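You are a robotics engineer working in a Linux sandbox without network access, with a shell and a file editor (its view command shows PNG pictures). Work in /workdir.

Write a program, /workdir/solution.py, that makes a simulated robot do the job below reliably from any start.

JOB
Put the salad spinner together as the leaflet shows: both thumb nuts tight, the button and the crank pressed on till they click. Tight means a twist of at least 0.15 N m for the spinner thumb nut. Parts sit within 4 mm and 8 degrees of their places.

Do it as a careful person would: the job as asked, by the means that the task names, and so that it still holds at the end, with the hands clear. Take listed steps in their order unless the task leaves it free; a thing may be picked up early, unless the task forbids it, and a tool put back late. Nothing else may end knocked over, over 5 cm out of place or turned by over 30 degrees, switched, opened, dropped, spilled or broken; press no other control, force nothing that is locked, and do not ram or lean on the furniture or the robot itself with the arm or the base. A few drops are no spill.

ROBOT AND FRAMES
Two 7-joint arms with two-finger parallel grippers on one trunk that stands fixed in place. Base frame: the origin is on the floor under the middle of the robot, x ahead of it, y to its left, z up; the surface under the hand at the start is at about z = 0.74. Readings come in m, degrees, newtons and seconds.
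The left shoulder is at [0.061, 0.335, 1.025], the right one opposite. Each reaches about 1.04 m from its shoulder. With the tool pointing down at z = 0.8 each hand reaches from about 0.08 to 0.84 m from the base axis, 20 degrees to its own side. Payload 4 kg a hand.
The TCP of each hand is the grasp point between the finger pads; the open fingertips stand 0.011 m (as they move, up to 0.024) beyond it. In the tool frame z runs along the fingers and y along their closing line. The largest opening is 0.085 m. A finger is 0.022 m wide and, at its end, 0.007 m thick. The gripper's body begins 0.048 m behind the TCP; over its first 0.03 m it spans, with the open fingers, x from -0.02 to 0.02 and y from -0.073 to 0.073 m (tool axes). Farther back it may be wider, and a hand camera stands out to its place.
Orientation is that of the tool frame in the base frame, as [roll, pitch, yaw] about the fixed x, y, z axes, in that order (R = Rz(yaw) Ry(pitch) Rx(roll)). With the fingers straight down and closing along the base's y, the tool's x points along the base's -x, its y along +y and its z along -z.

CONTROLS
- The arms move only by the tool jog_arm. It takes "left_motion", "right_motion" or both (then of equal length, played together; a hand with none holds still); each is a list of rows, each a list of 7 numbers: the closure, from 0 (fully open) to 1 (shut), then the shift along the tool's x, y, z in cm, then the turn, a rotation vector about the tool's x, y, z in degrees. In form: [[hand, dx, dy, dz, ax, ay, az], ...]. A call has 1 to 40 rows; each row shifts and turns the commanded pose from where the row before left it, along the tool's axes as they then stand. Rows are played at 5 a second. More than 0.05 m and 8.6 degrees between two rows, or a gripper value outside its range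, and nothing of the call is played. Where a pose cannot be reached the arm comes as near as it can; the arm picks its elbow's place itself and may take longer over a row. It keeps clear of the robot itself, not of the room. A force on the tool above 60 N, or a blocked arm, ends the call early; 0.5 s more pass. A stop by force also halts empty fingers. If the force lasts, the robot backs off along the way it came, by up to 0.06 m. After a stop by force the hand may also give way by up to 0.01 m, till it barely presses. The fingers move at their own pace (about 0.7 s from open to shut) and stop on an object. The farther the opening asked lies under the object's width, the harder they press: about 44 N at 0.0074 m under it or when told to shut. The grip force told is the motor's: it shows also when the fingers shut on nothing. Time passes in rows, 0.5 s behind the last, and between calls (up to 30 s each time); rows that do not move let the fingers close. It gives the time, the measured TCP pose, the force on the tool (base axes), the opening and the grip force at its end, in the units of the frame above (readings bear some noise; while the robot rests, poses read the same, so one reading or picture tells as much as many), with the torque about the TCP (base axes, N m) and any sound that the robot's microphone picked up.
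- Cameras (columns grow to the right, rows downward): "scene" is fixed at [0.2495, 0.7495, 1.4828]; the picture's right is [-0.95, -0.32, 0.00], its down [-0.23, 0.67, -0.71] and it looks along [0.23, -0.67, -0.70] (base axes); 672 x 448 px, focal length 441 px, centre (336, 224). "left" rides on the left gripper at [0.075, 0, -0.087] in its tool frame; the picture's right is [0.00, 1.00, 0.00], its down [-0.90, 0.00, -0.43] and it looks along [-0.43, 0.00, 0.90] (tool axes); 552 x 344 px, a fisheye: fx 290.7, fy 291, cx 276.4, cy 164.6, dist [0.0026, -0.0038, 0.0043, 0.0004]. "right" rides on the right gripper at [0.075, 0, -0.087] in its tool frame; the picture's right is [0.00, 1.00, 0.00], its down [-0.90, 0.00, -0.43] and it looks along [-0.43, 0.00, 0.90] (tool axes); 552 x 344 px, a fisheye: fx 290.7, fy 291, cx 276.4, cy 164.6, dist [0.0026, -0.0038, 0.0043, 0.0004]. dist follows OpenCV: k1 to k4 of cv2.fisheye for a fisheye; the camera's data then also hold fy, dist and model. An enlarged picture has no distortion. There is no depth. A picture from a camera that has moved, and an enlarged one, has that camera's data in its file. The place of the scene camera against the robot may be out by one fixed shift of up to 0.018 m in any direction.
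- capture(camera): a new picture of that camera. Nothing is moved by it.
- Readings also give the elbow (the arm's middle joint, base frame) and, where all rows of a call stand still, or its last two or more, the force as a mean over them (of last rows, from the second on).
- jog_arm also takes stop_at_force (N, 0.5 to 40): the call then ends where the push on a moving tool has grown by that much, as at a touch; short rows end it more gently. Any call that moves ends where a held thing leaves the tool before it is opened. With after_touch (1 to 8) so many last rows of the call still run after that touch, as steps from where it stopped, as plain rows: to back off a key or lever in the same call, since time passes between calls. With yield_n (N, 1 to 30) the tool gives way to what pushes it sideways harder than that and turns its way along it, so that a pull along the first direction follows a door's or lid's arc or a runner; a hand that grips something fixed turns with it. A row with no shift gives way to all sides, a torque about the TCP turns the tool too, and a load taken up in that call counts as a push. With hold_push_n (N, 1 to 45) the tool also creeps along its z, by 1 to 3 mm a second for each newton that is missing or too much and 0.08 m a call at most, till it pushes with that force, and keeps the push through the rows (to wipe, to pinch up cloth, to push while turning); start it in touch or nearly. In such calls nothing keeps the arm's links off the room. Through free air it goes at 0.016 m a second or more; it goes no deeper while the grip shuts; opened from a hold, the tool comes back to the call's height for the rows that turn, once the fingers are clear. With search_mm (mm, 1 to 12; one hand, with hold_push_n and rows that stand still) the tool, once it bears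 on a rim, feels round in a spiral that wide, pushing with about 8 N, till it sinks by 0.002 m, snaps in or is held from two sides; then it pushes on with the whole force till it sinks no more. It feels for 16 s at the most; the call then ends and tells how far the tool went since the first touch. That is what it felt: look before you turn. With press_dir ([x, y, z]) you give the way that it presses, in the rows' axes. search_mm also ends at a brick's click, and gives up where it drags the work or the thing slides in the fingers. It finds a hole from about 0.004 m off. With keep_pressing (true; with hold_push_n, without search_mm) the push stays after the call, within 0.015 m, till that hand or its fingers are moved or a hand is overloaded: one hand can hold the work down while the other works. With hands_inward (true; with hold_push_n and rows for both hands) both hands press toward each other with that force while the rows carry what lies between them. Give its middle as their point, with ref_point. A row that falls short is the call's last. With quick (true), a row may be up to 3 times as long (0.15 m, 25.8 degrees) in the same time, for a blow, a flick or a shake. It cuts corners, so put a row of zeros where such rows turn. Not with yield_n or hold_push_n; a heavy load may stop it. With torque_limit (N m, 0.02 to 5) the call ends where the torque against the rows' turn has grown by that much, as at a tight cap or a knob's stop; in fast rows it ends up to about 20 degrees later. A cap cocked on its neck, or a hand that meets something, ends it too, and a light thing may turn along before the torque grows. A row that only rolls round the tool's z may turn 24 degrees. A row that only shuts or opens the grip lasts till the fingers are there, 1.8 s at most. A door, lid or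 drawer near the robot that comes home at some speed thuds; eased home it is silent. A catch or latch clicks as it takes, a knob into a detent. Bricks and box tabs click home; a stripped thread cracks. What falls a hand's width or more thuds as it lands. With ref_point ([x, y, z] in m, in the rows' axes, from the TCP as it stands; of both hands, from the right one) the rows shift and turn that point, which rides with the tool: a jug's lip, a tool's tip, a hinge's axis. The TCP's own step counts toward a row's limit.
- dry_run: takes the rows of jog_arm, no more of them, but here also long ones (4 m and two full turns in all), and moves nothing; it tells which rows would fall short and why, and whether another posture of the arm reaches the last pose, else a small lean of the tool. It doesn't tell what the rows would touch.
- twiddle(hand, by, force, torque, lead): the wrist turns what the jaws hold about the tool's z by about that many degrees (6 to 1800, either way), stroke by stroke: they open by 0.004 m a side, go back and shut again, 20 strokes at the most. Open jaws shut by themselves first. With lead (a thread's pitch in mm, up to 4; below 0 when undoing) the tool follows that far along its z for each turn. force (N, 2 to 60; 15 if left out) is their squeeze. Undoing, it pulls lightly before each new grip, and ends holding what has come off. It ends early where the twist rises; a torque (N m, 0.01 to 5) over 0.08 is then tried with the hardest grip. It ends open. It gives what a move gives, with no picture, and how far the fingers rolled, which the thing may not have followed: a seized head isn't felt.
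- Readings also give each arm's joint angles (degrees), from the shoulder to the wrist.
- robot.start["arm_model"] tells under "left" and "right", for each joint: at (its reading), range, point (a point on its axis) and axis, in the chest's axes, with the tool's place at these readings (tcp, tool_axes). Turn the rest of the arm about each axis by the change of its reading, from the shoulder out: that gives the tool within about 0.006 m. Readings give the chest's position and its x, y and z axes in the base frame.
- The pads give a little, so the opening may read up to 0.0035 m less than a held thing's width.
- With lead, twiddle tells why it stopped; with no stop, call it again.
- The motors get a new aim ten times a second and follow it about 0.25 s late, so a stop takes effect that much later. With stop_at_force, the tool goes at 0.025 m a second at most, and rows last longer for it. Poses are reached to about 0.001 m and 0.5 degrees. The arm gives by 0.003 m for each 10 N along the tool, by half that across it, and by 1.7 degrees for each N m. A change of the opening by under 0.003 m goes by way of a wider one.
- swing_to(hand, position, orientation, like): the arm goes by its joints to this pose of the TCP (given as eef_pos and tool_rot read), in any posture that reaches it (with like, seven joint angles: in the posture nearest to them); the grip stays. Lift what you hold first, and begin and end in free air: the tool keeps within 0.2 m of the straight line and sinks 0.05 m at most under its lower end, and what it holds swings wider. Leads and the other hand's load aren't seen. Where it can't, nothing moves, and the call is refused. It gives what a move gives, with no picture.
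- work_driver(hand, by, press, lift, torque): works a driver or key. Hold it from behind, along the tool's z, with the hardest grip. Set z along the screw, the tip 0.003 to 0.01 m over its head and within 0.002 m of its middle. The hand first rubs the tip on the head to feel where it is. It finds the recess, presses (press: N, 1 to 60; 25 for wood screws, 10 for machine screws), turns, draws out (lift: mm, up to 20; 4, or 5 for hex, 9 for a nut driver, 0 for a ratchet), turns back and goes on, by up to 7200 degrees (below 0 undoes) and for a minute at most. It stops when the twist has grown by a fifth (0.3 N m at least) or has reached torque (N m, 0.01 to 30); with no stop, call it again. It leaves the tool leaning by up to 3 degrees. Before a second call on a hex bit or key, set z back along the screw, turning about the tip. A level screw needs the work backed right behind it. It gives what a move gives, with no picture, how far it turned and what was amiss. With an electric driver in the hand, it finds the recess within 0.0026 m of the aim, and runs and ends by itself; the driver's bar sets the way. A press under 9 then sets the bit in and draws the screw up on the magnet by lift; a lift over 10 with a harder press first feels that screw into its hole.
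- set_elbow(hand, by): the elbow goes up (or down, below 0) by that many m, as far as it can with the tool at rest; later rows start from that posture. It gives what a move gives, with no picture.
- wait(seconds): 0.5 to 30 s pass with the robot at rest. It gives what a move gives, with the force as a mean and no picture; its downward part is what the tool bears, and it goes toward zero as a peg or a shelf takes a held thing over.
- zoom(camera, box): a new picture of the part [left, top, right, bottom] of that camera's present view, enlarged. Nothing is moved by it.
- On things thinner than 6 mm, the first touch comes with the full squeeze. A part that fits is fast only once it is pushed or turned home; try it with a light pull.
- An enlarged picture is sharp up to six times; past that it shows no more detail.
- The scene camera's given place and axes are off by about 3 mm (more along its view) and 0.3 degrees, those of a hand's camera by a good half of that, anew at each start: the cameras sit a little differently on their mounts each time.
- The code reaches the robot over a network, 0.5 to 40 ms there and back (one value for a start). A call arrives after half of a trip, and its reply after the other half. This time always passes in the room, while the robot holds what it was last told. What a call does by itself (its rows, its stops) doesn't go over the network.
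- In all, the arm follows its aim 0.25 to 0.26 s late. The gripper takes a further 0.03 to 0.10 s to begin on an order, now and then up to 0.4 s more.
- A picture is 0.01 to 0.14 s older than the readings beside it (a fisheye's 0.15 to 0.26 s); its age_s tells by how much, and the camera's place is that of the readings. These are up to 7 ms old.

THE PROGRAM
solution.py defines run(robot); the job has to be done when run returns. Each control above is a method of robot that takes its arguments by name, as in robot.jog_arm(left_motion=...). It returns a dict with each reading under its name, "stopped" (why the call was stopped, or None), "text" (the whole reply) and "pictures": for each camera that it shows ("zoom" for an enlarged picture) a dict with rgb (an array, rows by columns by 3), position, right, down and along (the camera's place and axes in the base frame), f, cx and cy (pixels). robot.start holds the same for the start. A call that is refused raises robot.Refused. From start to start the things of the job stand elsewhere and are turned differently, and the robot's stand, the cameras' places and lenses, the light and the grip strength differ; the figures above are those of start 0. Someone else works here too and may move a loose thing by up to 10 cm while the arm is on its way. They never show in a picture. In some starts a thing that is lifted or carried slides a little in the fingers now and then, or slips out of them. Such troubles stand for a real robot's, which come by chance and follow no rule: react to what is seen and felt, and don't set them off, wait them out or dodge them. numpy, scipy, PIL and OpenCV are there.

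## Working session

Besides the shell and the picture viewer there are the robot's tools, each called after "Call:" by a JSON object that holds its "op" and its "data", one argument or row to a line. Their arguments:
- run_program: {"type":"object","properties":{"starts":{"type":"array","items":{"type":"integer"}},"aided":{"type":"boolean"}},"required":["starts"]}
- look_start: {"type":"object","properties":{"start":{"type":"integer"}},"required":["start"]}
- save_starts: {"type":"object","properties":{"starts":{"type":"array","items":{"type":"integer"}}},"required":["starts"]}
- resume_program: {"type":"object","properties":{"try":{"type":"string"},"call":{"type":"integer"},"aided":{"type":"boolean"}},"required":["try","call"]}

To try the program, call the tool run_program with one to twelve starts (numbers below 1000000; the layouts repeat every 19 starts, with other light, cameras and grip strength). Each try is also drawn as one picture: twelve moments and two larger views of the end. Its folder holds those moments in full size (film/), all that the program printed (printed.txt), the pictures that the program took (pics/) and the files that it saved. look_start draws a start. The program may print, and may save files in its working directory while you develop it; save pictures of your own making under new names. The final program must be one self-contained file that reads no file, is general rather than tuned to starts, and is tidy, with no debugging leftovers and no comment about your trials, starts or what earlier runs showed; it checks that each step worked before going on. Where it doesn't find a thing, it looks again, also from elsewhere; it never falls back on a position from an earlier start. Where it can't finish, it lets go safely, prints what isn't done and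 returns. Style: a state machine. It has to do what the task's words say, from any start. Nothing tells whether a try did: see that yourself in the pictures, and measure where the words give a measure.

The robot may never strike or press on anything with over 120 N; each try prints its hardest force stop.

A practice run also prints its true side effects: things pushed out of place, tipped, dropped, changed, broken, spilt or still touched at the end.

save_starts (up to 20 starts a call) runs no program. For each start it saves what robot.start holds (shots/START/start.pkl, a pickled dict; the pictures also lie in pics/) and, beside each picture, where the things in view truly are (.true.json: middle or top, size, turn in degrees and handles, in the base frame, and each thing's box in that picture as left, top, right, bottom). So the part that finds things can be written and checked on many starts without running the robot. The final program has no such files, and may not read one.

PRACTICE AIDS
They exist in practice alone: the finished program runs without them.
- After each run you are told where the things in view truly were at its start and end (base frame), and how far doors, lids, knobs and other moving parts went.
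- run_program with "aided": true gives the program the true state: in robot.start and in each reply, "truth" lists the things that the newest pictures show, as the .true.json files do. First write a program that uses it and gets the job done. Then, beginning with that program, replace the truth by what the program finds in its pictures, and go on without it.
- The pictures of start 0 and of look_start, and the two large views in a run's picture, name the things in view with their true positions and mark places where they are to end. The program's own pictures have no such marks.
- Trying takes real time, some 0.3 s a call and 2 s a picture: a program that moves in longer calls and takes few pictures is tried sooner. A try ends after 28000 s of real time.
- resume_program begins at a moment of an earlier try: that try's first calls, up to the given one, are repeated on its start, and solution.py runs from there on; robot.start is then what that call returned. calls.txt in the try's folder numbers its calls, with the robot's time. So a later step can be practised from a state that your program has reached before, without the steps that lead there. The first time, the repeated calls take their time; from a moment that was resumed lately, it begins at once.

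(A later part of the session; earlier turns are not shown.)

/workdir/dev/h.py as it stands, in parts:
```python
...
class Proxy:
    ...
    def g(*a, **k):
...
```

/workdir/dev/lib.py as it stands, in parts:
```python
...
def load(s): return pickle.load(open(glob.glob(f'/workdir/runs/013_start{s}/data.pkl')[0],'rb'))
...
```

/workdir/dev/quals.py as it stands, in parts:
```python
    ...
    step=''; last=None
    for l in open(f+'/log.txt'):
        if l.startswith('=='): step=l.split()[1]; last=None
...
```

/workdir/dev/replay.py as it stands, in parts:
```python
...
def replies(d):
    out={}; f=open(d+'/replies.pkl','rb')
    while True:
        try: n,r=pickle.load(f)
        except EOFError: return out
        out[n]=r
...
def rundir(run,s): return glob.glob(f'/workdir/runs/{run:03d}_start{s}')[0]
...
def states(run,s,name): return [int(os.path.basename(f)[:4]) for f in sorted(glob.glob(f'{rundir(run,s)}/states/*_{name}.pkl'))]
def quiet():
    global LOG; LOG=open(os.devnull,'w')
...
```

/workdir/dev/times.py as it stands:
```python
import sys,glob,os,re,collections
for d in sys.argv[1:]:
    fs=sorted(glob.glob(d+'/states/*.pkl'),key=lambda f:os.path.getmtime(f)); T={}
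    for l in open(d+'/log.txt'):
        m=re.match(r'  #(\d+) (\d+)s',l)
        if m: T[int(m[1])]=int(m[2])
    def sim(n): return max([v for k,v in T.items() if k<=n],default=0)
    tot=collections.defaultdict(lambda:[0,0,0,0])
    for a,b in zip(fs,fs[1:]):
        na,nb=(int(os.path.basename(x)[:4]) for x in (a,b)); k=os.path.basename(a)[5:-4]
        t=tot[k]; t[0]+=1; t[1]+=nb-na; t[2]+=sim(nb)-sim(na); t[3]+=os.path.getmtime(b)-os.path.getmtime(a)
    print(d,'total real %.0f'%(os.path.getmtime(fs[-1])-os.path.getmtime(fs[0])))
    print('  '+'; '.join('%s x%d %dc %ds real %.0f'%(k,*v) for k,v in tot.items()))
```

```bash
cd /workdir/dev; cat mock.py; cat lib.py; ls /workdir /workdir/*/ | head -100; nproc; free -g
```

```text
"""Crude offline stand-in for the robot: exercises the code paths and the planners."""
from lib import *
COL={'red':(190,40,35),'orange':(225,115,35),'yellow':(225,180,40),'green':(70,150,50),'blue':(45,95,175),'purple':(110,50,135),'dark':(42,42,46),None:(225,222,215)}
def layout(s):
    f=f'/tmp/layout{s}.pkl'
    if os.path.exists(f): return pickle.load(open(f,'rb'))
    tr={}
    for c in ('scene','left','right'):
        for t in json.load(open(f'/workdir/shots/{s}/pics/000_{c}.true.json'))['things']:
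            if not any(k[0]==t['name'] and span(v['centre'],t['centre'])<.004 for k,v in tr.items()): tr[t['name'],len(tr)]=t
    out=[]; d=load(s) if s in SS else None
    if d: CC=truecal(d); tr={(n,i):t for n,l in d['truth'].items() for i,t in enumerate(l)}
    for (n,_),t in tr.items():
        P=np.array(t['centre'])
        if 'board' in n: out.append((n,frame(about(UP,t['yaw']),[*P[:2],.74])))
        elif n in NAMES:
            sh=NAMES[n]; R=about(UP,t['yaw'])@about([0,1,0],t['tilt']) if not(sh is CRANK and t['tilt']>60) else about(UP,t['yaw'])@about([1,0,0],90)
            T=frame(R,P-R@sh.middle)
            if d and (t['tilt'] or not sh.round):
                for u,got in d['looks']:
                    if u['name']==n and span(u['centre'],P)<.004: T=measure(sh,T,[mkview(e,CC[e[0]]) for e in got])[1]; T=T if t['tilt'] else levelled(sh,T); T=shifted(T,(P-sh.centre(T))*(sh is not CRANK))
            if not t['tilt']: T[2,3]=t['foot_top_z'][0]
            T=shifted(T,UP*max(0,.74-sh.lowest(T))); out.append((n,T))
    pickle.dump(out,open(f,'wb')); return out
class Mock:
    class Refused(Exception): pass
    def __init__(m,s,events=()):
        m.start=pickle.load(open(f'/workdir/shots/{s}/start.pkl','rb')); m.t=0; m.calls=0; m.pics=0; m.events=list(events); m.rng=np.random.default_rng(s)
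        m.things=[]; m.boards=[]
        for n,T in layout(s):
            if 'board' in n: m.boards.append(Thing(BOARD,T)); m.boards[-1].grey='grey' in n
            else: m.things.append(Thing(NAMES[n],T))
        m.pegs=[Thing(PEGS,b.T) for b in m.boards if b.grey]
        m.A={k:Arm(m,k) for k in ('left','right')}; m.hold={k:None for k in m.A}; m.inn=[]; m.warned=set()
        m.bowl=[t for t in m.things if t.shape is BOWL][0]; m.S=frame(about(UP,-90),m.bowl.T[:3,3]); m.screw=0; m.heard=''
        m.err={k:frame(rot(m.rng.normal(0,.002,3)),m.rng.normal(0,.001,3)) for k in m.A}
        for a in m.A.values(): a.Mz=0
    def reply(m,stopped=None):
        r=dict(stopped=stopped,text=m.heard,time=m.t); m.heard=''; m.calls+=1
        for k,a in m.A.items():
            r.update({k+'_eef_pos':a.T[:3,3].copy(),k+'_tool_rot':Rotation.from_matrix(a.T[:3,:3]).as_euler('xyz',degrees=True),k+'_finger_gap':a.gap,k+'_force':[0,0,0],k+'_moment':[0,0,a.Mz],k+'_joint angles':[0]*6+[(180-a.posture(a.T)[2])*a.roll_sign],k+'_elbow':[0,0,0],k+'_gripper_force':0})
        return r
    def warn(m,*a):
        k=(m.job.done,)+a[:2]
        if k not in m.warned: m.warned.add(k); print('   WARN step',m.job.done,*a)
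    def wait(m,seconds): m.t+=seconds; return m.reply()
    def set_elbow(m,hand,by): m.t+=1; return m.reply()
    def support(m,t,T):
        if t not in m.inn and span(T[:,3],m.S[:,3])<.09 and len(m.inn)<13:
            st=STEPS[len(m.inn)]; seat=st.pose(m.S); ok=span(T[:,3],seat[:,3])<(.0012 if t.shape is not LID else .002) and tilt(T)<4
            return T[2,3]-seat[2,3]-(st.rest if ok else st.entry)*MM,ok
        return t.shape.lowest(T)-(.748 if any(BOARD.solids[0].distance(apply(inv(b.T),[[*t.shape.centre(T)[:2],.744]]))[0]<0 for b in m.boards) else .74),False
    def fingers(m,k,gap):
        a=m.A[k]
        if m.hold[k] and gap>a.gap:
            t=m.hold[k][0]; m.hold[k]=None; a.Mz=0
            if t not in m.inn:
                h,ok=m.support(t,t.T)
                if h>.004: m.warn('released high',t.shape.name,h)
                if ok:
                    st=STEPS[len(m.inn)]
                    if t.shape is LID: m.S=frame(levelled(LID,t.T)[:3,:3],m.S[:3,3])
                    t.T=shifted(st.pose(m.S),UP*st.rest*MM); m.inn.append(t); m.screw=0
                elif tilt(t.T)<30 and t.shape is not CRANK: t.T=levelled(t.shape,t.T); t.T=shifted(t.T,-UP*m.support(t,t.T)[0])
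        if not m.hold[k] and gap<a.gap:
            for t in m.things[::-1]:
                for h in t.shape.handles:
                    Q=apply(inv(a.T)@t.T,[[*(np.array(h.at)*MM),z*MM] for z in np.linspace(h.low,h.high,12)]); w=h.width*MM
                    if gap<w<a.gap and not m.hold[k] and ((abs(Q[:,0])<(.07 if h.flat else .011))&(abs(Q[:,1])<(a.gap-w)/2+.001)&(Q[:,2]<(.08 if h.flat else reach_of_tips(w)))&(Q[:,2]>-.02)).sum()>2:
                        m.hold[k]=[t,Grasp(None,h,w,0).centred(inv(a.T)@t.T)]; a.gap=w
        if not m.hold[k]: a.gap=gap
    def jog_arm(m,left_motion=None,right_motion=None,stop_at_force=None,torque_limit=None):
        k='left' if left_motion else 'right'; a=m.A[k]; rows=left_motion or right_motion; m.t+=.5
        assert 0<len(rows)<=40
        for r in rows:
            roll=np.hypot(r[4],r[5])<.01
            assert np.linalg.norm(r[1:4])<=5 and np.linalg.norm(r[4:])<=(24 if roll else 8.6),r
        for r in rows:
            m.t+=max(.2,np.linalg.norm(r[1:4])/2.5 if stop_at_force else 0); m.fingers(k,.085*(1-r[0]))
            T=a.T@frame(rot(np.radians(r[4:])),np.array(r[1:4])/100); stop=None; H=m.hold[k]
            for e in list(m.events):
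                if e(m,k,T): m.events.remove(e)
            H=m.hold[k]
            if H and H[0] not in m.inn:
                h,_=m.support(H[0],T@H[1])
                if h<0 and T[2,3]<a.T[2,3]-1e-5:
                    if not stop_at_force or h<-.006: m.warn('load rams',H[0].shape.name,h)
                    else: T=shifted(T,-UP*h); stop='force'
                H[0].T=T@H[1]
            elif H and H[0].shape is NUT:
                m.screw+=r[6]; H[0].T[2,3]=m.S[2,3]+(133-min(m.screw,2160)/360)*MM; a.Mz=max(0,m.screw-2160)*.02
                if torque_limit and a.Mz>torque_limit: stop='torque'
            elif a.gap==0 and stop_at_force and len(m.inn)>11:
                t=m.inn[-1]; h=T[2,3]-.024-t.T[2,3]-t.shape.bodies[0].high
                if h<0 and span(T[:,3],t.T[:,3])<.005:
                    if stop_at_force>12: m.heard='heard: snap'; t.T=STEPS[len(m.inn)-1].pose(m.S)
                    T=shifted(T,-UP*h); stop='force'
            a.T=T
            if a.effort(T)>15: m.warn('effort',k,round(a.effort(T)),np.round(a.posture(T),2),m.state)
            P=apply(T,hand_skin(round(a.gap,3),round(a.gap,3))[0])
            if P[:,2].min()<.93:
                if P[:,2].min()<.74: m.warn('table',k,P[:,2].min(),m.state)
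                for t in m.things+m.boards+m.pegs:
                    if not(H and t is H[0]) and span(t.centre,T[:,3])<.3:
                        d=min(s.distance(apply(inv(t.T),P[P[:,2]<.93])).min() for s in t.shape.solids)
                        if d<-.0003: m.warn('hand hits',t.shape.name,round(d*1e3,1),m.state)
                        if H and H[0] not in m.inn and t not in m.inn and t is not m.bowl and t.shape is not BOARD:
                            d=min(s.distance(apply(inv(t.T)@H[0].T,H[0].shape.corners)).min() for s in t.shape.solids)
                            if d<-.001: m.warn('load hits',t.shape.name,round(d*1e3,1),m.state)
            if stop: return m.reply(stop)
        return m.reply()
    def render(m,k,pic):
        a=m.A[k]; told=a.T@a.mount; pic.update(position=told[:3,3],right=told[:3,0],down=told[:3,1],along=told[:3,2]); m.pics+=1
        c=Camera(pic,told@m.err[k]); im=np.empty_like(pic['rgb']); im[:]=(200,170,130); L=[]
        def fill(P,col,hull=True):
            if ((P-c.eye)@c.T[:3,2]).min()<.004 and c.dist is None: P=P[(P-c.eye)@c.T[:3,2]>.004]
            if len(P)>2: cv2.fillPoly(im,[cv2.convexHull(np.round(np.clip(c.project(P),-9e3,9e3)*16).astype(np.int32))],[int(x) for x in col],cv2.LINE_8,4)
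        def line(P,col,w=1):
            if len(P)==4: P=np.vstack([np.linspace(p,q,20) for p,q in zip(P,np.roll(P,-1,0))])
            ok=(P-c.eye)@c.T[:3,2]>.01
            if ok.all(): cv2.polylines(im,[np.round(np.clip(c.project(P),-9e3,9e3)*16).astype(np.int32)],True,[int(x) for x in col],w,cv2.LINE_AA,4)
        for b in m.boards: fill(apply(b.T,BOARD.solids[0].skin(.02)),(140,140,140) if b.grey else (235,232,228))
        for t in m.things+m.pegs:
            sh=t.shape; col=np.array(COL[sh.colour] if sh is not PEGS else (110,110,110)); down=t.T[2,2]<0
            for b in ([peg(88,8,9.9),peg(88,21.9,22,kind='rim')] if sh is LID else [peg(75,0,2)] if sh is BASKET else [])+sh.bodies:
                P=apply(t.T,b.corners); z=P[:,2].max() if b.kind!='rim' else t.T[2,3]+.01
                if sh is DISC and b.radius<.005 and t in m.inn and len(m.inn)>3: P=P[P[:,2]>m.S[2,3]+.11]; P=np.vstack([P,P*[1,1,0]+UP*(m.S[2,3]+.103)])
                if sh in(LID,PLUNGER,CRANK_GEAR) and z>m.S[2,3]+.13 and t in m.inn and len(m.inn)>8: P=P.copy(); P[:,2]=np.maximum(P[:,2],m.S[2,3]+.1267)
                L.append((z,fill,P,(240,238,230) if b.kind=='white' else col*(1-.22*(sh.bodies.index(b)%2 if b in sh.bodies else -.2))*(.85 if sh is not COVER else 1)))
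            for e in sh.edges:
                P=apply(t.T,e)
                if unit(apply(inv(t.T),c.eye)-e[0])[2]*(1 if e[0,2] else -1)>.1:
                    small=np.ptp(e[:,0])<.0125 and not(sh in(PLUNGER,CRANK_GEAR))
                    z=max(apply(t.T,sh.corners)[:,2].max() if sh.size<.03 else 0,P[:,2].max())+1e-5*(1+small)
                    if sh in(BOWL,BASKET,LID) and np.ptp(e[:,0])>.1:
                        if e is sh.edges[0]:
                            Q=apply(t.T,sh.edges[1])
                            for i in range(0,96,2): j=(i+np.arange(3))%96; L.append((z,fill,np.vstack([P[j],Q[j]]),col*.7))
                    else: L.append((z,fill,P,col*.3 if small else col*1.12))
        for kk,b in m.A.items():
            if kk==k: L+=[(9,fill,apply(b.T,blk.skin(.02)),(25,25,25)) for blk in finger_blocks(b.gap)]
        for _,f,*args in sorted(L,key=lambda e:e[0]): f(*args)
        pic['rgb']=np.clip(cv2.GaussianBlur(im,(0,0),.7)+m.rng.normal(0,1.5,im.shape),0,255).astype(np.uint8); m.last=pic; return pic
    def capture(m,camera): return dict(text='',pictures={camera:m.render(camera,dict(m.start['pictures'][camera]))})
    def zoom(m,camera,box):
        p=m.start['pictures'][camera]; c=Camera(p,np.eye(4)); l,t,r,b=box; assert 0<=l<r<=552 and 0<=t<b<=344,box
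        q=np.array([c.ray((u,v)) for u in(l,r) for v in(t,b)]); q=q[:,:2]/q[:,2:]; w=np.ptp(q,axis=0).max(); f=552/w; mid=(q.max(0)+q.min(0))/2
        return dict(text='',pictures={'zoom':m.render(camera,dict(rgb=np.zeros((552,552,3),np.uint8),f=f,cx=276-mid[0]*f,cy=276-mid[1]*f))})
def play(s,events=(),verbose=False):
    m=Mock(s,events); job=m.job=Job(m); t0=time.time(); trace=[]
    for n in 'survey prepare find search take put_down carry fit check press screw recover finish give_up'.split():
        def wrap_(n=n,f=getattr(job,n)):
            m.state=n; t1=time.time(); d=job.done
            try: return f()
            except Trouble as e: print('   TROUBLE',job.done,n,e); raise
            finally:
                if n not in('prepare','find','take','carry','fit','check','press','screw') or time.time()-t1>12: trace.append(f'{d}:{n}({time.time()-t1:.0f})')
                if verbose: print(d,n,'%.1f'%(time.time()-t1),flush=True)
        setattr(job,n,wrap_)
    job.run(); print(s,'done',job.done,'sim %.0f s'%m.t,'calls',m.calls,'pics',m.pics,'cpu %.0f'%(time.time()-t0),*trace,flush=True); return m
if __name__=='__main__':
    for s in sys.argv[1:]: play(int(s),verbose='V' in os.environ)
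import sys,glob,pickle,json,os,time
sys.path.insert(0,'/workdir')
src=''.join(open(f).read() for f in sorted(glob.glob('/workdir/dev/p[0-9]*.py')))
open('/tmp/all.py','w').write(src)
exec(compile(src,'/tmp/all.py','exec'))
np.set_printoptions(precision=1,suppress=True,linewidth=200)
def draw(view,items):
    im=view.rgb[...,::-1].copy()
    for shape,T in items:
        P,n,o,c=contour(shape,T,view)
        for (u,v),k in zip(view.project(P),o): cv2.circle(im,(int(u*16),int(v*16)),12,(255,0,255) if k else (255,255,0),-1,cv2.LINE_AA,4)
    return im
def crop(view,im,P,size,out=200):
    u,v=view.project(P); s=size*view.scale(P)/out
    return cv2.warpAffine(im,np.array([[s,0,u-s*out/2],[0,s,v-s*out/2]]),(out,out),flags=cv2.WARP_INVERSE_MAP|cv2.INTER_LINEAR)
def sheet(ims,cols=3,scale=1,out='/workdir/m.png'):
    h=max(i.shape[0] for i in ims);w=max(i.shape[1] for i in ims)
    ims=[cv2.copyMakeBorder(i,0,h-i.shape[0],0,w-i.shape[1],0) for i in ims]
    while len(ims)%cols: ims.append(ims[0]*0)
    m=np.vstack([np.hstack(ims[i:i+cols]) for i in range(0,len(ims),cols)])
    cv2.imwrite(out,cv2.resize(m,None,fx=scale,fy=scale,interpolation=cv2.INTER_AREA))
def load(s): return pickle.load(open(glob.glob(f'/workdir/runs/013_start{s}/data.pkl')[0],'rb'))
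SS=[2,3,5,6,7,11,13,16]
NAMES={'spinner bowl':BOWL,'pivot bush':BUSH,'spinner basket':BASKET,'drive disc':DISC,'spinner lid':LID,'red pinion':PINION,'blue idler gear':IDLER,'orange crank gear':CRANK_GEAR,'brake plunger':PLUNGER,'gear cover':COVER,'spinner thumb nut':NUT,'brake button':BUTTON,'spinner crank':CRANK}
def mkview(e,C=np.eye(4)):
    v=View(e[3],C); v.cover(finger_blocks(e[2]),e[1]); return v
def truecal(d):
    out={}
    for side,names in (('left',('drive disc','spinner basket','spinner bowl')),('right',('spinner lid','gear cover'))):
        C=np.eye(4); items=[]
        for t,got in d['looks']:
            if t['name'] in names and got[0][0]==side and t['tilt']==0 and t['name']!='gear cover':
                sh=NAMES[t['name']]; vs=[mkview(e) for e in got]; P=np.array(t['centre'])
                T=measure(sh,frame(None,P-sh.middle),vs)[1]; T=levelled(sh,T); T=shifted(T,P-sh.centre(T)); 
                if sh is not BOWL: T[2,3]=t['foot_top_z'][0]
                items.append((sh,T,vs))
        for reach in np.array((6,5,4,3,2,1.5,1,.7,.5))*MM:
            terms=[]
            for sh,T,vs in items:
                for view in vs:
                    view.T=view.told@C; P,n,o,w=misfits(sh,T,view,reach); own=-edge_rows(view,P,n,view.eye); ax=view.T[:3,:3]
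                    terms.append((np.c_[own[:,:3]@ax,own[:,3:]@ax],o,w,np.full(len(P),max(.4*reach*view.scale(sh.centre(T)),1.5))))
            x=robust_step(*(np.concatenate(c) for c in zip(*terms)),slack((1.5,)*3,(.2,)*3),np.r_[-C[:3,3],-rotvec(C[:3,:3])]); C=C@frame(rot(x[3:]),x[:3])
        out[side]=C
    return out
/workdir:
__pycache__
dev
m.png
m1.png
m2.png
mont.py
pics
runs
sheet0.png
sheet1.png
sheet2.png
sheet3.png
shots
solution.py
start0
tab.py

/workdir/__pycache__/:
solution.cpython-313.pyc

/workdir/dev/:
Cl.pk
Cr.pk
__pycache__
ba.py
base0.py
build.sh
flt.py
h.py
lib.py
m1.py
m2.py
mock.py
old
old_shapes.py
p1_geo.py
p2_shapes.py
p3_vision.py
p4_arm.py
p5_plan.py
p6_job.py
py
quals.py
replay.py
seg
t1.py
t2.py
t3.py
t4.py
t5.py
t6.py
t7.py
t8.py
t9.py
times.py
x1.py
x2.py
x3.py
x4.py
x5.py
x6.py
x7.py
x8.py

/workdir/pics/:

/workdir/runs/:
002_start0
003_start0
004_start0
005_start0
005_start19
006_start0
007_start0
008_start0
009_start0
010_start0
011_start0
012_start0
013_start11
013_start13
013_start16
013_start2
013_start3
013_start5
013_start6
013_start7
014_start0
015_start0
015_start2
015_start3
015_start7

/workdir/shots/:
0
1
10
1000
1001
2
               total        used        free      shared  buff/cache   available
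Mem:               3           0           3           0           0           3
Swap:              0           0           0
```

```bash
cd /workdir; ls runs/015_start2 | head -20; ls runs/015_start2/film | head -20; cd dev; python3 - <<'E'
import pickle,numpy as np
np.set_printoptions(precision=3,suppress=True,linewidth=200)
st=pickle.load(open('/workdir/shots/0/start.pkl','rb'))
print(st.keys())
for side in('left','right'):
    m=st['arm_model'][side]
    for k,v in m.items(): print(side,k,np.array(v).tolist())
E
python3 times.py /workdir/runs/015_start2
```

```text
calls.txt
film
film.png
log.txt
pics
printed.txt
replies.pkl
solution.py
states
00_0s.png
01_41s.png
02_104s.png
03_196s.png
04_280s.png
05_398s.png
06_550s.png
07_759s.png
08_992s.png
09_1229s.png
10_1435s.png
11_1681s.png
dict_keys(['stopped', 'text', 'time', 'left_eef_pos', 'left_tool_rot', 'left_force', 'left_moment', 'left_finger_gap', 'left_gripper_force', 'left_joint angles', 'left_elbow', 'right_eef_pos', 'right_tool_rot', 'right_force', 'right_moment', 'right_finger_gap', 'right_gripper_force', 'right_joint angles', 'right_elbow', 'chest position', 'chest axes', 'pictures', 'arm_model'])
left at [13.34, 21.22, -24.97, 79.06, 8.88, 81.65, 141.86]
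left range [[-175.0, 175.0], [-126.0, 126.0], [-175.0, 175.0], [2.0, 145.0], [-175.0, 175.0], [-117.0, 117.0], [-175.0, 175.0]]
left point [[0.06, 0.33, -0.1284], [0.0612, 0.3352, 0.0], [0.1368, 0.3239, 0.1961], [0.2072, 0.3012, 0.3932], [0.3656, 0.1689, 0.3639], [0.448, 0.1041, 0.3485], [0.4479, 0.1039, 0.1811]]
left axis [[0.0, 0.0, -1.0], [0.2308, 0.973, 0.0], [0.3522, -0.0836, 0.9322], [0.5921, 0.7912, -0.1528], [0.7785, -0.6106, -0.1452], [0.6172, 0.7868, 0.0], [0.0, 0.0, -1.0]]
left slides [False, False, False, False, False, False, False]
left tcp [0.4479, 0.1039, 0.039]
left tool_axes [[-1.0, -0.0004, 0.0], [-0.0004, 1.0, 0.0], [0.0, 0.0, -1.0]]
right at [-25.79, 32.57, -67.29, 80.25, 29.86, 86.35, 140.13]
right range [[-175.0, 175.0], [-126.0, 126.0], [-175.0, 175.0], [2.0, 145.0], [-175.0, 175.0], [-117.0, 117.0], [-175.0, 175.0]]
right point [[0.06, -0.33, -0.1284], [0.0577, -0.3348, 0.0], [0.1569, -0.3899, 0.1773], [0.2554, -0.4348, 0.3577], [0.4118, -0.2971, 0.348], [0.4928, -0.2293, 0.3414], [0.493, -0.229, 0.1739]]
right axis [[0.0, 0.0, 1.0], [0.4351, 0.9004, 0.0], [-0.4847, 0.2343, -0.8427], [-0.532, 0.6858, 0.4966], [-0.7663, -0.6394, 0.0621], [-0.6407, 0.7678, -0.0004], [-0.0015, -0.0007, 1.0]]
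right slides [False, False, False, False, False, False, False]
right tcp [0.4932, -0.2289, 0.0319]
right tool_axes [[-1.0, 0.0005, -0.0015], [0.0005, 1.0, 0.0007], [0.0015, 0.0007, -1.0]]
/workdir/runs/015_start2 total real 7574
  survey x1 48c 65s real 166; prepare x16 31c 77s real 119; find x16 100c 146s real 379; take x15 109c 294s real 437; carry x14 38c 80s real 167; fit x13 192c 286s real 833; check x16 120c 126s real 291; screw x2 446c 567s real 5100; press x1 4c 10s real 33; recover x1 2c 2s real 4; search x1 6c 7s real 16; put_down x1 6c 15s real 29
```

View /workdir/start0/pics/000_scene.png

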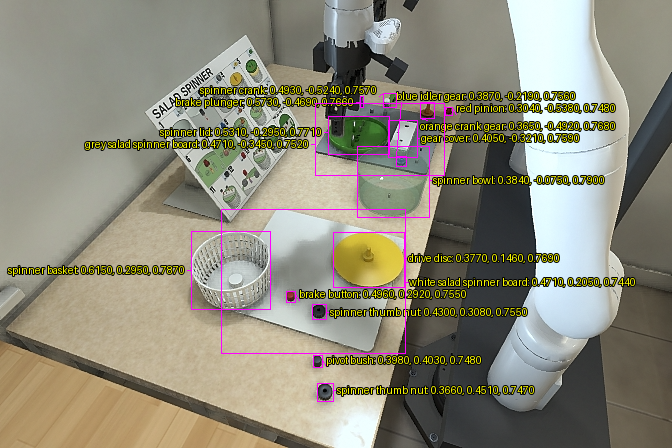

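```bash
cd /workdir/dev; cat > /tmp/s1.py <<'E'
import json,glob,numpy as np,pickle
np.set_printoptions(precision=3,suppress=True,linewidth=200)
rows=[];B=[]
for d in sorted(glob.glob('/workdir/shots/*')):
    s=int(d.split('/')[-1]); tr=[]
    for c in ('scene','left','right'):
        for t in json.load(open(f'{d}/pics/000_{c}.true.json'))['things']:
            if not any(k['name']==t['name'] and np.linalg.norm(np.subtract(k['centre'],t['centre']))<.004 for k in tr): tr.append(t)
    bowl=[t for t in tr if t['name']=='spinner bowl']; g=[t for t in tr if 'grey' in t['name']]
    if not bowl: continue
    b=np.array(bowl[0]['centre'])
    if g: B.append((s,s%19,*g[0]['centre'][:2],g[0]['yaw'],*b[:2]))
    for t in tr:
        if 'board' in t['name'] or 'bowl' in t['name'] or 'leaflet' in t['name']: continue
        P=np.array(t['centre']); sgn=np.sign(P[1]-b[1])
        rows.append((np.hypot(P[0]-.061,P[1]-.335*sgn),np.hypot(P[0]-.061,P[1]+.335*sgn),s,s%19,t['name'],P[:2].round(3),t['tilt'],round(P[1]-b[1],3)))
rows.sort(key=lambda r:r[0])
for r in rows[:16]+rows[-5:]: print('%.3f %.3f'%r[:2],*r[2:])
B=np.array(B); print(B.min(0),B.max(0)); print(B[np.argsort(B[:,1],kind='stable')][:12])
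print(min(rows,key=lambda r:r[5][1]),max(rows,key=lambda r:r[5][1]),max(rows,key=lambda r:r[5][0]))
E
python3 /tmp/s1.py; ./seg 015_start2 '== 9 thumb nut screw' '== 9 thumb nut check' | awk 'NR<22||NR>92' | head -90
```

```text
0.169 0.698 1000 12 pivot bush [0.23  0.342] 0 0.373
0.169 0.698 1019 12 pivot bush [0.23  0.342] 0 0.373
0.169 0.698 1038 12 pivot bush [0.23  0.342] 0 0.373
0.169 0.698 12 12 pivot bush [0.23  0.342] 0 0.373
0.173 0.739 1006 18 brake plunger [ 0.227 -0.385] 0 -0.403
0.173 0.739 1025 18 brake plunger [ 0.227 -0.385] 0 -0.403
0.173 0.739 18 18 brake plunger [ 0.227 -0.385] 0 -0.403
0.193 0.608 1014 7 brake plunger [ 0.233 -0.248] 90 -0.117
0.193 0.608 1033 7 brake plunger [ 0.233 -0.248] 90 -0.117
0.193 0.608 7 7 brake plunger [ 0.233 -0.248] 90 -0.117
0.195 0.672 1004 16 blue idler gear [ 0.254 -0.309] 33 -0.242
0.195 0.671 1023 16 blue idler gear [ 0.254 -0.308] 33 -0.241
0.195 0.671 16 16 blue idler gear [ 0.254 -0.308] 33 -0.241
0.211 0.743 1005 17 pivot bush [0.267 0.379] 0 0.344
0.211 0.743 1024 17 pivot bush [0.267 0.379] 0 0.344
0.211 0.743 17 17 pivot bush [0.267 0.379] 0 0.344
0.689 1.136 1008 1 brake plunger [ 0.694 -0.608] 0 -0.536
0.689 1.136 1027 1 brake plunger [ 0.694 -0.608] 0 -0.536
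0.724 0.637 1015 8 spinner thumb nut [ 0.648 -0.088] 0 0.027
0.724 0.637 1034 8 spinner thumb nut [ 0.648 -0.088] 0 0.027
0.724 0.637 8 8 spinner thumb nut [ 0.648 -0.088] 0 0.027
[  0.      0.      0.414  -0.395 -92.      0.384  -0.131] [1039.      18.       0.57    -0.145  -89.       0.588    0.13 ]
[[   0.       0.       0.471   -0.345  -90.       0.384   -0.075]
 [1007.       0.       0.471   -0.345  -90.       0.384   -0.075]
 [1026.       0.       0.471   -0.345  -90.       0.384   -0.075]
 [   1.       1.       0.57    -0.338  -89.       0.588   -0.072]
 [1008.       1.       0.57    -0.338  -89.       0.588   -0.072]
 [1027.       1.       0.57    -0.338  -89.       0.588   -0.072]
 [1009.       2.       0.471   -0.145  -90.       0.503    0.13 ]
 [1028.       2.       0.471   -0.145  -90.       0.503    0.13 ]
 [   2.       2.       0.471   -0.145  -90.       0.503    0.13 ]
 [1010.       3.       0.471   -0.245  -90.       0.544    0.027]
 [1029.       3.       0.471   -0.245  -90.       0.544    0.027]
 [   3.       3.       0.471   -0.245  -90.       0.544    0.027]]
(np.float64(0.4948019805942575), np.float64(1.0454898373489816), 1015, 8, 'red pinion', array([ 0.456, -0.633]), 0, np.float64(-0.518)) (np.float64(0.5554862734577696), np.float64(1.0113283344196384), 1003, 15, 'spinner thumb nut', array([0.58 , 0.533]), 0, np.float64(0.496)) (np.float64(0.6527848037446949), np.float64(0.9122214643385672), 1, 1, 'spinner basket', array([0.713, 0.303]), 0, np.float64(0.375))
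== 9 thumb nut screw call 460
 #461 756s l jog_9 [501.9 192.2 938.7] yaw-115.6 [0.1 0.2] F [0.5 0.5 0.4] gap35.7/0N 
 #462 759s r jog_15 [499.8 16. 893.5] yaw89.7 [59.9 -0.] F [0.6 -0.3 0.] gap68.2/0N 
 #463 761s r jog_6 s5.0 [499.9 39.5 882.7] yaw89.8 [60. -0.1] F [-0.4 0.1 -0.1] gap68.2/0N 
 #464 763s r jog_7 s5.0 [501.3 57.2 872.4] yaw89.7 [60. -0.2] F [-1. -0.3 0.7] gap68.2/0N 
 #465 764s r jog_1 [501.3 57.1 872.4] yaw89.8 [60. -0.1] F [0.5 0.2 0.4] gap52.1/33N 
 [screw] q0.75 thumb nut c[501.6 192.5 880.2] foot873.2 tilt0.0 yaw-89.6 | err [-0.4 1.5 0.2] tt 0 yaw 83.0
 #468 768s l jog_5 s5.0 [501.8 192.6 918.] yaw-115.8 [0.1 0.3] F [-0.5 1. 0.] gap35.7/0N 
 #469 770s l jog_8 s5.0 [501.6 192.3 903.8] yaw-115.8 [-0.2 -0.2] F [-0.5 -0.6 -0.2] gap35.7/0N 
 #470 771s l jog_1 [502. 192.2 904.] yaw-115.8 [-0.3 -0.2] F [1.6 -0.3 0.2] gap25.2/32N 
 #471 774s l jog_8 torq=0.12 [501.9 193.3 903.6] yaw76.3 [0. -0.] F [0.9 -2.2 -0.1] gap25.2/32N 
 #472 775s l jog_1 [501.5 193.6 903.5] yaw76.2 [0. -0.] F [-0.5 0.4 0.4] gap31.3/0N 
 #473 778s l jog_8 [500.1 192.5 903.8] yaw-115.4 [-0.2 -0.] F [-1.2 -0.6 0.3] gap31.3/0N 
 #474 778s l jog_1 [500.4 193. 903.6] yaw-115.6 [-0.1 0.] F [0.1 -0.7 -0.2] gap31.3/0N 
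 #475 779s l jog_1 [501.5 193.4 904.] yaw-115.5 [-0.1 -0.] F [0.9 0.3 1.4] gap24.8/33N 
 #476 782s l jog_8 torq=0.12 [501.7 193.8 903.6] yaw76.5 [-0.1 -0.2] F [2.1 -1.5 -0.4] gap24.8/33N 
 #477 783s l jog_1 [501.3 193.8 902.5] yaw76.6 [-0.2 -0.1] F [0.4 0.8 -1.1] gap30.7/0N 
 #478 785s l jog_8 [500.9 192.9 903.2] yaw-115.3 [-0. 0.1] F [-0.5 -0.5 0.3] gap30.7/0N 
 #479 786s l jog_1 [501.3 193.3 902.9] yaw-115.6 [0. 0.1] F [-0.3 0.4 0.5] gap30.7/0N 
 #480 787s l jog_1 [501.6 192.9 902.9] yaw-115.6 [0. -0.] F [0.9 -0.9 0.4] gap25.4/33N 
 #481 790s l jog_8 torq=0.12 [502.8 193.7 902.6] yaw76.4 [0. -0.3] F [0.8 -0.9 0.3] gap25.4/33N 
 #567 922s l jog_1 [502.3 192.2 897.3] yaw132.0 [0.3 -0.2] F [1.1 -0.5 0.3] gap25.4/33N 
 #569 924s l jog_10 torq=0.12 [502.7 191.7 897.9] yaw128.5 [0.4 -0.2] F [0. 0.3 0.4] gap25.4/33N STOP2 the torque grew by the
 #570 925s l jog_1 [503.1 191.9 897.7] yaw127.7 [0.3 -0.1] F [0.4 -0.5 -0.2] gap25.4/33N 
 #572 927s l jog_1 [503.1 191.9 897.6] yaw126.2 [0.3 -0.1] F [-0.1 -0.2 0.2] gap25.4/33N 
 #574 929s l jog_1 [503.2 191.9 897.6] yaw124.7 [0.3 -0.1] F [0.7 0.2 0.] gap25.4/33N 
 #576 930s l jog_1 [503.1 191.9 897.6] yaw123.2 [0.3 -0.1] F [0.5 -0.5 0.4] gap25.4/33N 
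 #578 932s l jog_1 [503.2 191.9 897.6] yaw121.7 [0.3 -0.1] F [0.2 -0.8 0.5] gap25.4/33N 
 #580 934s l jog_1 [503.2 192. 897.6] yaw120.2 [0.3 -0.1] F [-0.6 -0.4 1.2] gap25.4/32N 
 #582 936s l jog_8 torq=0.12 [503.2 191.9 897.6] yaw118.5 [0.3 -0.1] F [-0.9 0.9 0.5] gap25.4/32N STOP2 the torque grew by the
 #583 937s l jog_1 [503.2 192.1 897.6] yaw117.8 [0.3 -0.1] F [0.2 0.3 0.1] gap25.4/33N 
 #585 938s l jog_1 [503.2 192.2 897.6] yaw116.2 [0.3 -0.1] F [-0.4 -0.2 0.4] gap25.4/33N 
 #587 940s l jog_1 [503.2 192.2 897.6] yaw114.6 [0.3 -0.1] F [-0.3 -0.2 0.5] gap25.4/33N 
 #589 942s l jog_1 [503.3 192.2 897.5] yaw113.1 [0.3 -0.1] F [-1. -0.3 2.5] gap25.4/33N 
 #591 944s l jog_1 [503.2 192.1 897.5] yaw111.6 [0.3 -0.1] F [0.3 -0.6 -0.5] gap25.4/33N 
 #593 946s l jog_1 [503.3 192.2 897.5] yaw110.2 [0.2 -0.2] F [0.5 0. 2.3] gap25.4/33N 
 #595 947s l jog_1 [503.3 192.2 897.5] yaw108.6 [0.2 -0.2] F [1. -0.3 1.] gap25.4/32N 
 #597 949s l jog_1 [503.3 192.1 897.5] yaw107.2 [0.2 -0.2] F [0.2 0.5 0.1] gap25.4/33N 
 #599 951s l jog_6 torq=0.12 [503. 192. 897.5] yaw106.2 [0.2 -0.1] F [-1.3 0.1 0.3] gap25.4/33N STOP2 the torque grew by the
 #600 952s l jog_1 [503.5 192.3 897.5] yaw105.4 [0.1 -0.2] F [-1.3 -0.5 0.2] gap25.4/33N 
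 #602 953s l jog_1 [503.4 192.3 897.5] yaw103.9 [0.1 -0.2] F [0.2 -0.2 0.1] gap25.4/33N 
 #604 955s l jog_1 [503.4 192.3 897.5] yaw102.5 [0.1 -0.2] F [-1.2 -0.6 0.4] gap25.4/33N 
 #606 957s l jog_1 [503.4 192.2 897.5] yaw100.9 [0.1 -0.2] F [0. 0.4 1.1] gap25.4/33N 
 #608 959s l jog_1 [503.4 192.2 897.5] yaw99.4 [0.1 -0.2] F [-0.5 0.1 -0.7] gap25.4/33N 
 #610 960s l jog_1 [503.4 192.2 897.5] yaw97.9 [0.1 -0.2] F [0.1 -0.4 -1.2] gap25.4/33N 
 #612 962s l jog_4 torq=0.12 [503.3 192.1 897.5] yaw96.1 [0.1 -0.2] F [-0.3 -0.2 0.2] gap25.4/32N STOP2 the torque grew by the
 #613 963s l jog_1 [503.5 192.2 897.5] yaw95.5 [0.1 -0.2] F [1.2 0.5 -0.6] gap25.4/33N 
 #615 965s l jog_1 [503.5 192.2 897.5] yaw93.9 [0.1 -0.2] F [1. 0.2 0.] gap25.4/33N 
 #617 967s l jog_1 [503.6 192.2 897.5] yaw92.4 [0.1 -0.2] F [0.2 0. 0.3] gap25.4/33N 
 #619 968s l jog_1 [503.3 192. 897.5] yaw90.9 [0.1 -0.2] F [0.6 1.4 -0.2] gap25.4/33N 
 #621 970s l jog_1 [503.2 191.9 897.5] yaw89.4 [0.1 -0.2] F [0.5 0.2 -0.3] gap25.4/32N 
 #623 972s l jog_1 [503.4 192. 897.5] yaw88.0 [0.1 -0.2] F [0.5 0.7 0.9] gap25.4/33N 
 #625 974s l jog_1 [503.5 192.1 897.5] yaw86.5 [0.1 -0.2] F [0.6 0.4 -0.9] gap25.4/32N 
 #627 976s l jog_1 [503.6 192.2 897.5] yaw84.9 [0.1 -0.2] F [0.3 -0.3 0.2] gap25.4/33N 
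 #629 977s l jog_1 [503.6 192.2 897.5] yaw83.4 [0.1 -0.2] F [-0.5 -0.5 0.1] gap25.4/33N 
 #631 979s l jog_1 [503.2 192.6 897.5] yaw82.0 [0.1 -0.2] F [1.2 -1.5 0.1] gap25.4/32N 
 #633 981s l jog_1 [503.6 192.3 897.5] yaw80.3 [0.1 -0.2] F [0.8 -1.6 0.] gap25.4/33N 
 #635 983s l jog_1 [503.6 192.3 897.5] yaw79.0 [0.1 -0.2] F [0.7 -0.6 0.2] gap25.4/33N 
 #637 984s l jog_1 [503.6 192.3 897.5] yaw77.5 [0.1 -0.2] F [0.3 -0.6 -0.2] gap25.4/33N 
 #639 986s l jog_1 [503.7 192.2 897.5] yaw76.0 [0. -0.2] F [0.5 1.1 0.5] gap25.4/33N 
 #641 988s l jog_1 [503.5 192.2 897.5] yaw75.7 [0. -0.2] F [-0.4 0. 0.3] gap30.9/0N 
 #642 992s l jog_9 [503.1 192.1 898.1] yaw-115.1 [0.2 0.] F [0. -0.6 0.4] gap30.9/0N 
 #643 992s l jog_1 [501.7 192.1 898.] yaw-115.3 [0.1 0.] F [-0.1 -0.1 0.2] gap30.9/0N 
 #644 993s l jog_1 [502. 192. 897.5] yaw-115.3 [0.1 -0.] F [2.3 -2. 0.5] gap24.5/32N 
 #645 994s l jog_28 torq=0.12 [502. 192.1 897.5] yaw-116.1 [0. -0.1] F [0. 0.1 1.6] gap24.5/33N STOP2 the torque grew by the
 #646 995s l jog_1 [502.2 192.3 897.5] yaw-116.9 [0. -0.1] F [0.5 -0.6 0.2] gap24.5/32N 
 #648 996s l jog_1 [502.5 192.3 897.4] yaw-118.5 [0. -0.1] F [0.9 -0.1 0.] gap24.5/33N 
 #650 998s l jog_1 [502.7 192.4 897.4] yaw-119.9 [0. -0.1] F [0.7 -1.1 -0.9] gap24.5/33N 
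 #652 1000s l jog_1 [502.1 192.2 897.4] yaw-121.5 [0. -0.1] F [0.7 1. 0.1] gap24.5/32N 
 #654 1002s l jog_1 [502. 192.3 897.5] yaw-123.0 [0.1 -0.2] F [2.3 1.7 -0.2] gap24.5/33N 
 #656 1004s l jog_1 [502.1 192.4 897.5] yaw-124.4 [0. -0.1] F [1. 0.3 0.] gap24.5/32N 
 #658 1005s l jog_1 [502.3 192.5 897.5] yaw-125.7 [0. -0.1] F [1.2 -0.3 0.8] gap24.5/32N 
 #660 1007s l jog_1 [502.3 192.3 897.4] yaw-126.3 [0. -0.1] F [0.4 0.6 -0.7] gap30.6/0N 
 #661 1009s l jog_3 [501.7 191.8 933.] yaw-126.3 [0.1 -0.2] F [-1.1 -0.8 0.1] gap30.6/0N 
 #662 1010s r jog_1 [499.8 56.8 873.4] yaw88.3 [59.5 -0.3] F [0.5 0.1 0.1] gap68.3/0N 
 #663 1011s r jog_3 [500.1 26.1 891.3] yaw88.2 [59.5 -0.4] F [0.4 -0.5 0.3] gap68.3/0N 
 #664 1011s r jog_1 [500.9 25.3 912.5] yaw88.2 [59.4 -0.4] F [-0.1 -0.1 0.5] gap68.3/0N 
 #665 1015s r jog_15 [359.1 -222.7 1060.4] yaw179.7 [0. 0.3] F [-0.2 0.3 -0.7] gap68.3/0N 
 #666 1016s r set_ by=0.3 [359. -222.6 1060.3] yaw179.7 [0.1 0.2] F [0.2 0.3 -0.1] gap68.3/0N right hand out of reach, approached as far as the arm can: row 1
== 9 thumb nut check call 666
```

```bash
cd /workdir/dev; cat > /tmp/s2.py <<'E'
from replay import *
import re
quiet()
d=rundir(15,2); R=replies(d)
L={int(m[1]):l for l in open(d+'/log.txt') if (m:=re.match(r'  #(\d+) ',l))}
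S=states(15,2,'screw'); C=states(15,2,'check')
for s in S:
    e=min(c for c in C if c>s); tot=0; last=None; out=[]
    for n in range(s+8,e-4):
        r=R[n]
        if 'left_tool_rot' not in r: continue
        y=r['left_tool_rot'][2]; g=r['left_gripper_force']>10
        if g and last is not None: tot+=(last-y)%360 if (last-y)%360<300 else (last-y)%360-360
        last=y if g else None
        if g and tot>1800: out.append('%s%.0f:%.0f%s'%('w' if 'wait' in L[n] else ' T' if 'torq' in L[n] else ' ',tot,r['left_moment'][2]*100,'!' if r['stopped'] else '') if 'wait' not in L[n] else '/%.0f'%(r['left_moment'][2]*100))
    print(''.join(out)); print()
E
./py /tmp/s2.py
```

```text
 T1849:3 1849:-2 T2017:4 2017:-1 T2184:7 2184:-1 T2230:-7! 2231:6/3 2233:10/3 2234:12/4 2236:10/6 2237:12/2 T2271:-13! 2272:13/5 2273:9/3 2275:11/6 2276:12/9 2278:7/2 T2290:-11! 2291:15/7 2292:11/10 2294:20/6 2295:13/12 2297:15/5 T2300:-8! 2301:13/8 2302:12/6 2304:14/9 2306:14/7 2307:13/10 2308:15/5 T2310:-6! 2311:15/9 2312:15/7 2314:10/7 2316:16/5 2317:11/7 2318:15/10 2320:19/12 2321:12/4 T2322:-11! 2323:19/6 2325:12/8 2326:12/5 2328:14/8 2329:12/11 2331:19/4 T2333:-13! 2333:14/6 2335:17/8 2336:19/8 2338:18/8 2339:17/10 2341:20/9 2342:16/9 2344:21/13 2345:19/13 2347:15/7 2348:19/11 2350:19/11 2351:14/8 2353:21/5 2353:6 T2354:-10! 2355:17/5 2356:21/11 2358:19/8 2359:19/12 2361:16/9 2362:20/7 2363:31/29

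 T1850:-3 1850:0 T2018:1 2018:1 T2186:4 2186:4 T2250:-1! 2251:5/4 2253:11/6 2254:7/1 2256:7/5 2257:10/5 T2295:-10! 2297:13/5 2298:13/2 2300:10/2 2301:15/6 2303:11/0 T2314:-11! 2314:12/5 2316:7/4 2317:14/5 2319:16/9 2320:10/3 T2322:-8! 2323:13/6 2325:13/2 2326:11/12 2328:14/9 2329:17/6 2331:9/8 2332:9/11 2334:10/5 T2335:-2! 2336:17/13 2338:14/9 2339:15/3 2340:12/6 2342:13/5 T2344:-8! 2345:13/2 2346:12/5 2348:11/14 2349:12/13 2350:14/6 2352:19/12 2354:13/10 2354:2 T2355:-16! 2356:21/5 2357:20/12 2359:16/4 2360:10/11 2361:25/8 2363:22/10 2365:14/8 2366:12/9 2367:23/10 2369:12/1 T2371:-14! 2372:12/11 2373:9/6 2375:22/2 2376:18/5 2378:15/6 2379:15/13 2381:18/11 2382:19/5 T2383:-14! 2384:11/-2 2386:16/10 2387:18/7 2389:14/5 2390:20/6 2392:18/7 2393:22/5 T2394:-9! 2395:19/7 2396:13/11 2398:15/12 2399:26/1 2401:15/8 2402:25/4 T2404:-17! 2404:12/12 2406:26/5 2407:20/11 2409:20/7 2410:33/34
```

```bash
cd /workdir/dev; for f in t5 t6 t7 t8 t9 quals; do echo "--- $f"; cat $f.py; done; cp -r /workdir/dev /workdir/dev_015
```

```text
--- t5
from lib import *
for s in ([int(a) for a in sys.argv[1:]] or SS):
    d=load(s); views=[mkview(d['survey'][k]) for k in (1,2,3,4,7,8,9,10)]; o=[]; t0=time.time()
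    for n,sh in NAMES.items():
        f=sightings(sh,views,lambda P:False); tr=d['truth'][n]
        e=[min(np.linalg.norm(sh.centre(T)-t['centre']) for t in tr)*1e3 for _,T in f]
        o.append(n.split()[-1][:4]+':'+','.join('%.2f'%q+('(%d)'%x if x<15 else 'X') for (q,_),x in list(zip(f,e))[:3 if sh.colour=='dark' else 2]))
    b=spots_by_edges(BOARD,views,TABLE,3)
    print(s,' '.join(o),[(round(q,2),*(T[:2,3]*1e3).round().astype(int).tolist(),round(heading(T[:,0]))) for q,T in b],'%.0fs'%(time.time()-t0))
--- t6
from lib import *
ims=[]
for s,n in ((13,'brake plunger'),(16,'brake plunger'),(13,'spinner crank'),(6,'brake plunger'),(3,'brake plunger')):
    d=load(s); views=[mkview(d['survey'][k]) for k in (1,2,3,4,7,8,9,10)]; sh=NAMES[n]
    P=np.array(d['truth'][n][0]['centre']); print(s,n,d['truth'][n][0])
    print([p*1e3 for p in spots_by_colour(sh,views,TABLE+.06)], [(round(q,2),sh.centre(T)*1e3) for q,T in sightings(sh,views,lambda P:False)])
    for v in nearest_views(views,P,3):
        ims.append(crop(v,v.rgb[...,::-1].copy(),P,.1,160)); ims.append(crop(v,cv2.cvtColor(v.mask(sh.colour)*255,cv2.COLOR_GRAY2BGR),P,.1,160))
    while len(ims)%6: ims.append(ims[0]*0)
sheet(ims,6)
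--- t7
from lib import *
for s in ([int(a) for a in sys.argv[1:]] or SS):
    d=load(s); views=[mkview(d['survey'][k]) for k in (1,2,3,4,7,8,9,10)]; o=[]; ims=[]; CC=truecal(d)
    for t,got in d['looks']:
        sh=NAMES[t['name']]; t0=time.time(); P=np.array(t['centre']); vs=[mkview(e,CC[e[0]]) for e in got]
        if sh.colour: T0=frame(None,P+[.004,-.005,.003]-sh.middle)
        else: T0=[T for q,T in sightings(sh,views,lambda Q:span(P,Q)>.03)][0]
        q,T=measure(sh,T0,vs)
        q2=measure(LOOKALIKES[sh],T0,vs)[0] if sh in LOOKALIKES else 0
        e=(sh.centre(T)-P)*1e3
        o.append('%s q%.2f%s e%s t%d/%d '%(t['name'].split()[-1][:4],q,'/%.2f'%q2 if q2 else '',np.round(e).astype(int),round(tilt(T)),t['tilt']))
        ims+=[crop(v,draw(v,[(sh,T)]),sh.centre(T),sh.size*1.2) for v in vs]
    print(s,' | '.join(o)); sheet(ims,8,out=f'/tmp/m{s}.png')
--- t8
from lib import *
ims=[]
for s,k in ((16,6),(6,6),(6,5),(3,1)):
    d=load(s); CC=truecal(d); t,got=d['looks'][k]; sh=NAMES[t['name']]; P=np.array(t['centre']); vs=[mkview(e,CC[e[0]]) for e in got]; t0=time.time()
    q,T=measure(sh,frame(None,P-sh.middle),vs); print(q,T[:3,2],tilt(T),(sh.centre(T)-P)*1e3,time.time()-t0,[hollowness(sh,S,vs) for S in (T,sh.flipped(T))])
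    for v in vs: v.rgb=(np.sqrt(v.rgb/255.)*255).astype(np.uint8); ims+=[crop(v,draw(v,[(sh,T)]),P,.04)]
sheet(ims,4,1)
--- t9
from lib import *
data=[]
for s in SS:
    d=load(s); CC=truecal(d)
    for t,got in d['looks']:
        if 'nut' in t['name']:
            P=np.array(t['centre']); vs=[mkview(e,CC[e[0]]) for e in got]; q,T=measure(NUT,frame(None,P-NUT.middle),vs); data.append((T,vs))
for lo in (0,1,1.5,2,2.5,3):
  o=[]
  for r in (12,12.25,12.5):
    sh=Shape('n','dark',[peg(r,lo,14)],[ring(r-.2,14),ring(3.3,14)])
    o.append('%.3f'%np.mean([agreement(sh,polish(sh,T,vs,(1,.7,.5)),vs)[0] for T,vs in data]))
  print(lo,o)
--- quals
import sys,re,collections,numpy as np
Q=collections.defaultdict(list)
for f in sys.argv[1:]:
    step=''; last=None
    for l in open(f+'/log.txt'):
        if l.startswith('=='): step=l.split()[1]; last=None
        m=re.match(r'\s+(?:best_fit|measure)\[(\w+)\] q([-\d.]+) ([a-z ]+) c',l)
        if m:
            k=(m[1],m[3])
            if m[1]=='examine' and last and last[0]=='examine' and {last[1],m[3]} in ({'pivot bush','thumb nut'},{'red pinion','brake button'}): k=('rival',m[3]); last=None
            else: last=k
            Q[k].append(float(m[2]))
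for c in sorted({k[0] for k in Q}):
    print(c+':','; '.join('%s %s'%(k[1].split()[-1] if 'lid' not in k[1] and 'gear' not in k[1] else k[1][:6],'/'.join('%d'%(100*x) for x in (sorted(v)[:2]+[np.median(v)] if c!='rival' else [max(v)]))) for k,v in Q.items() if k[0]==c))
```

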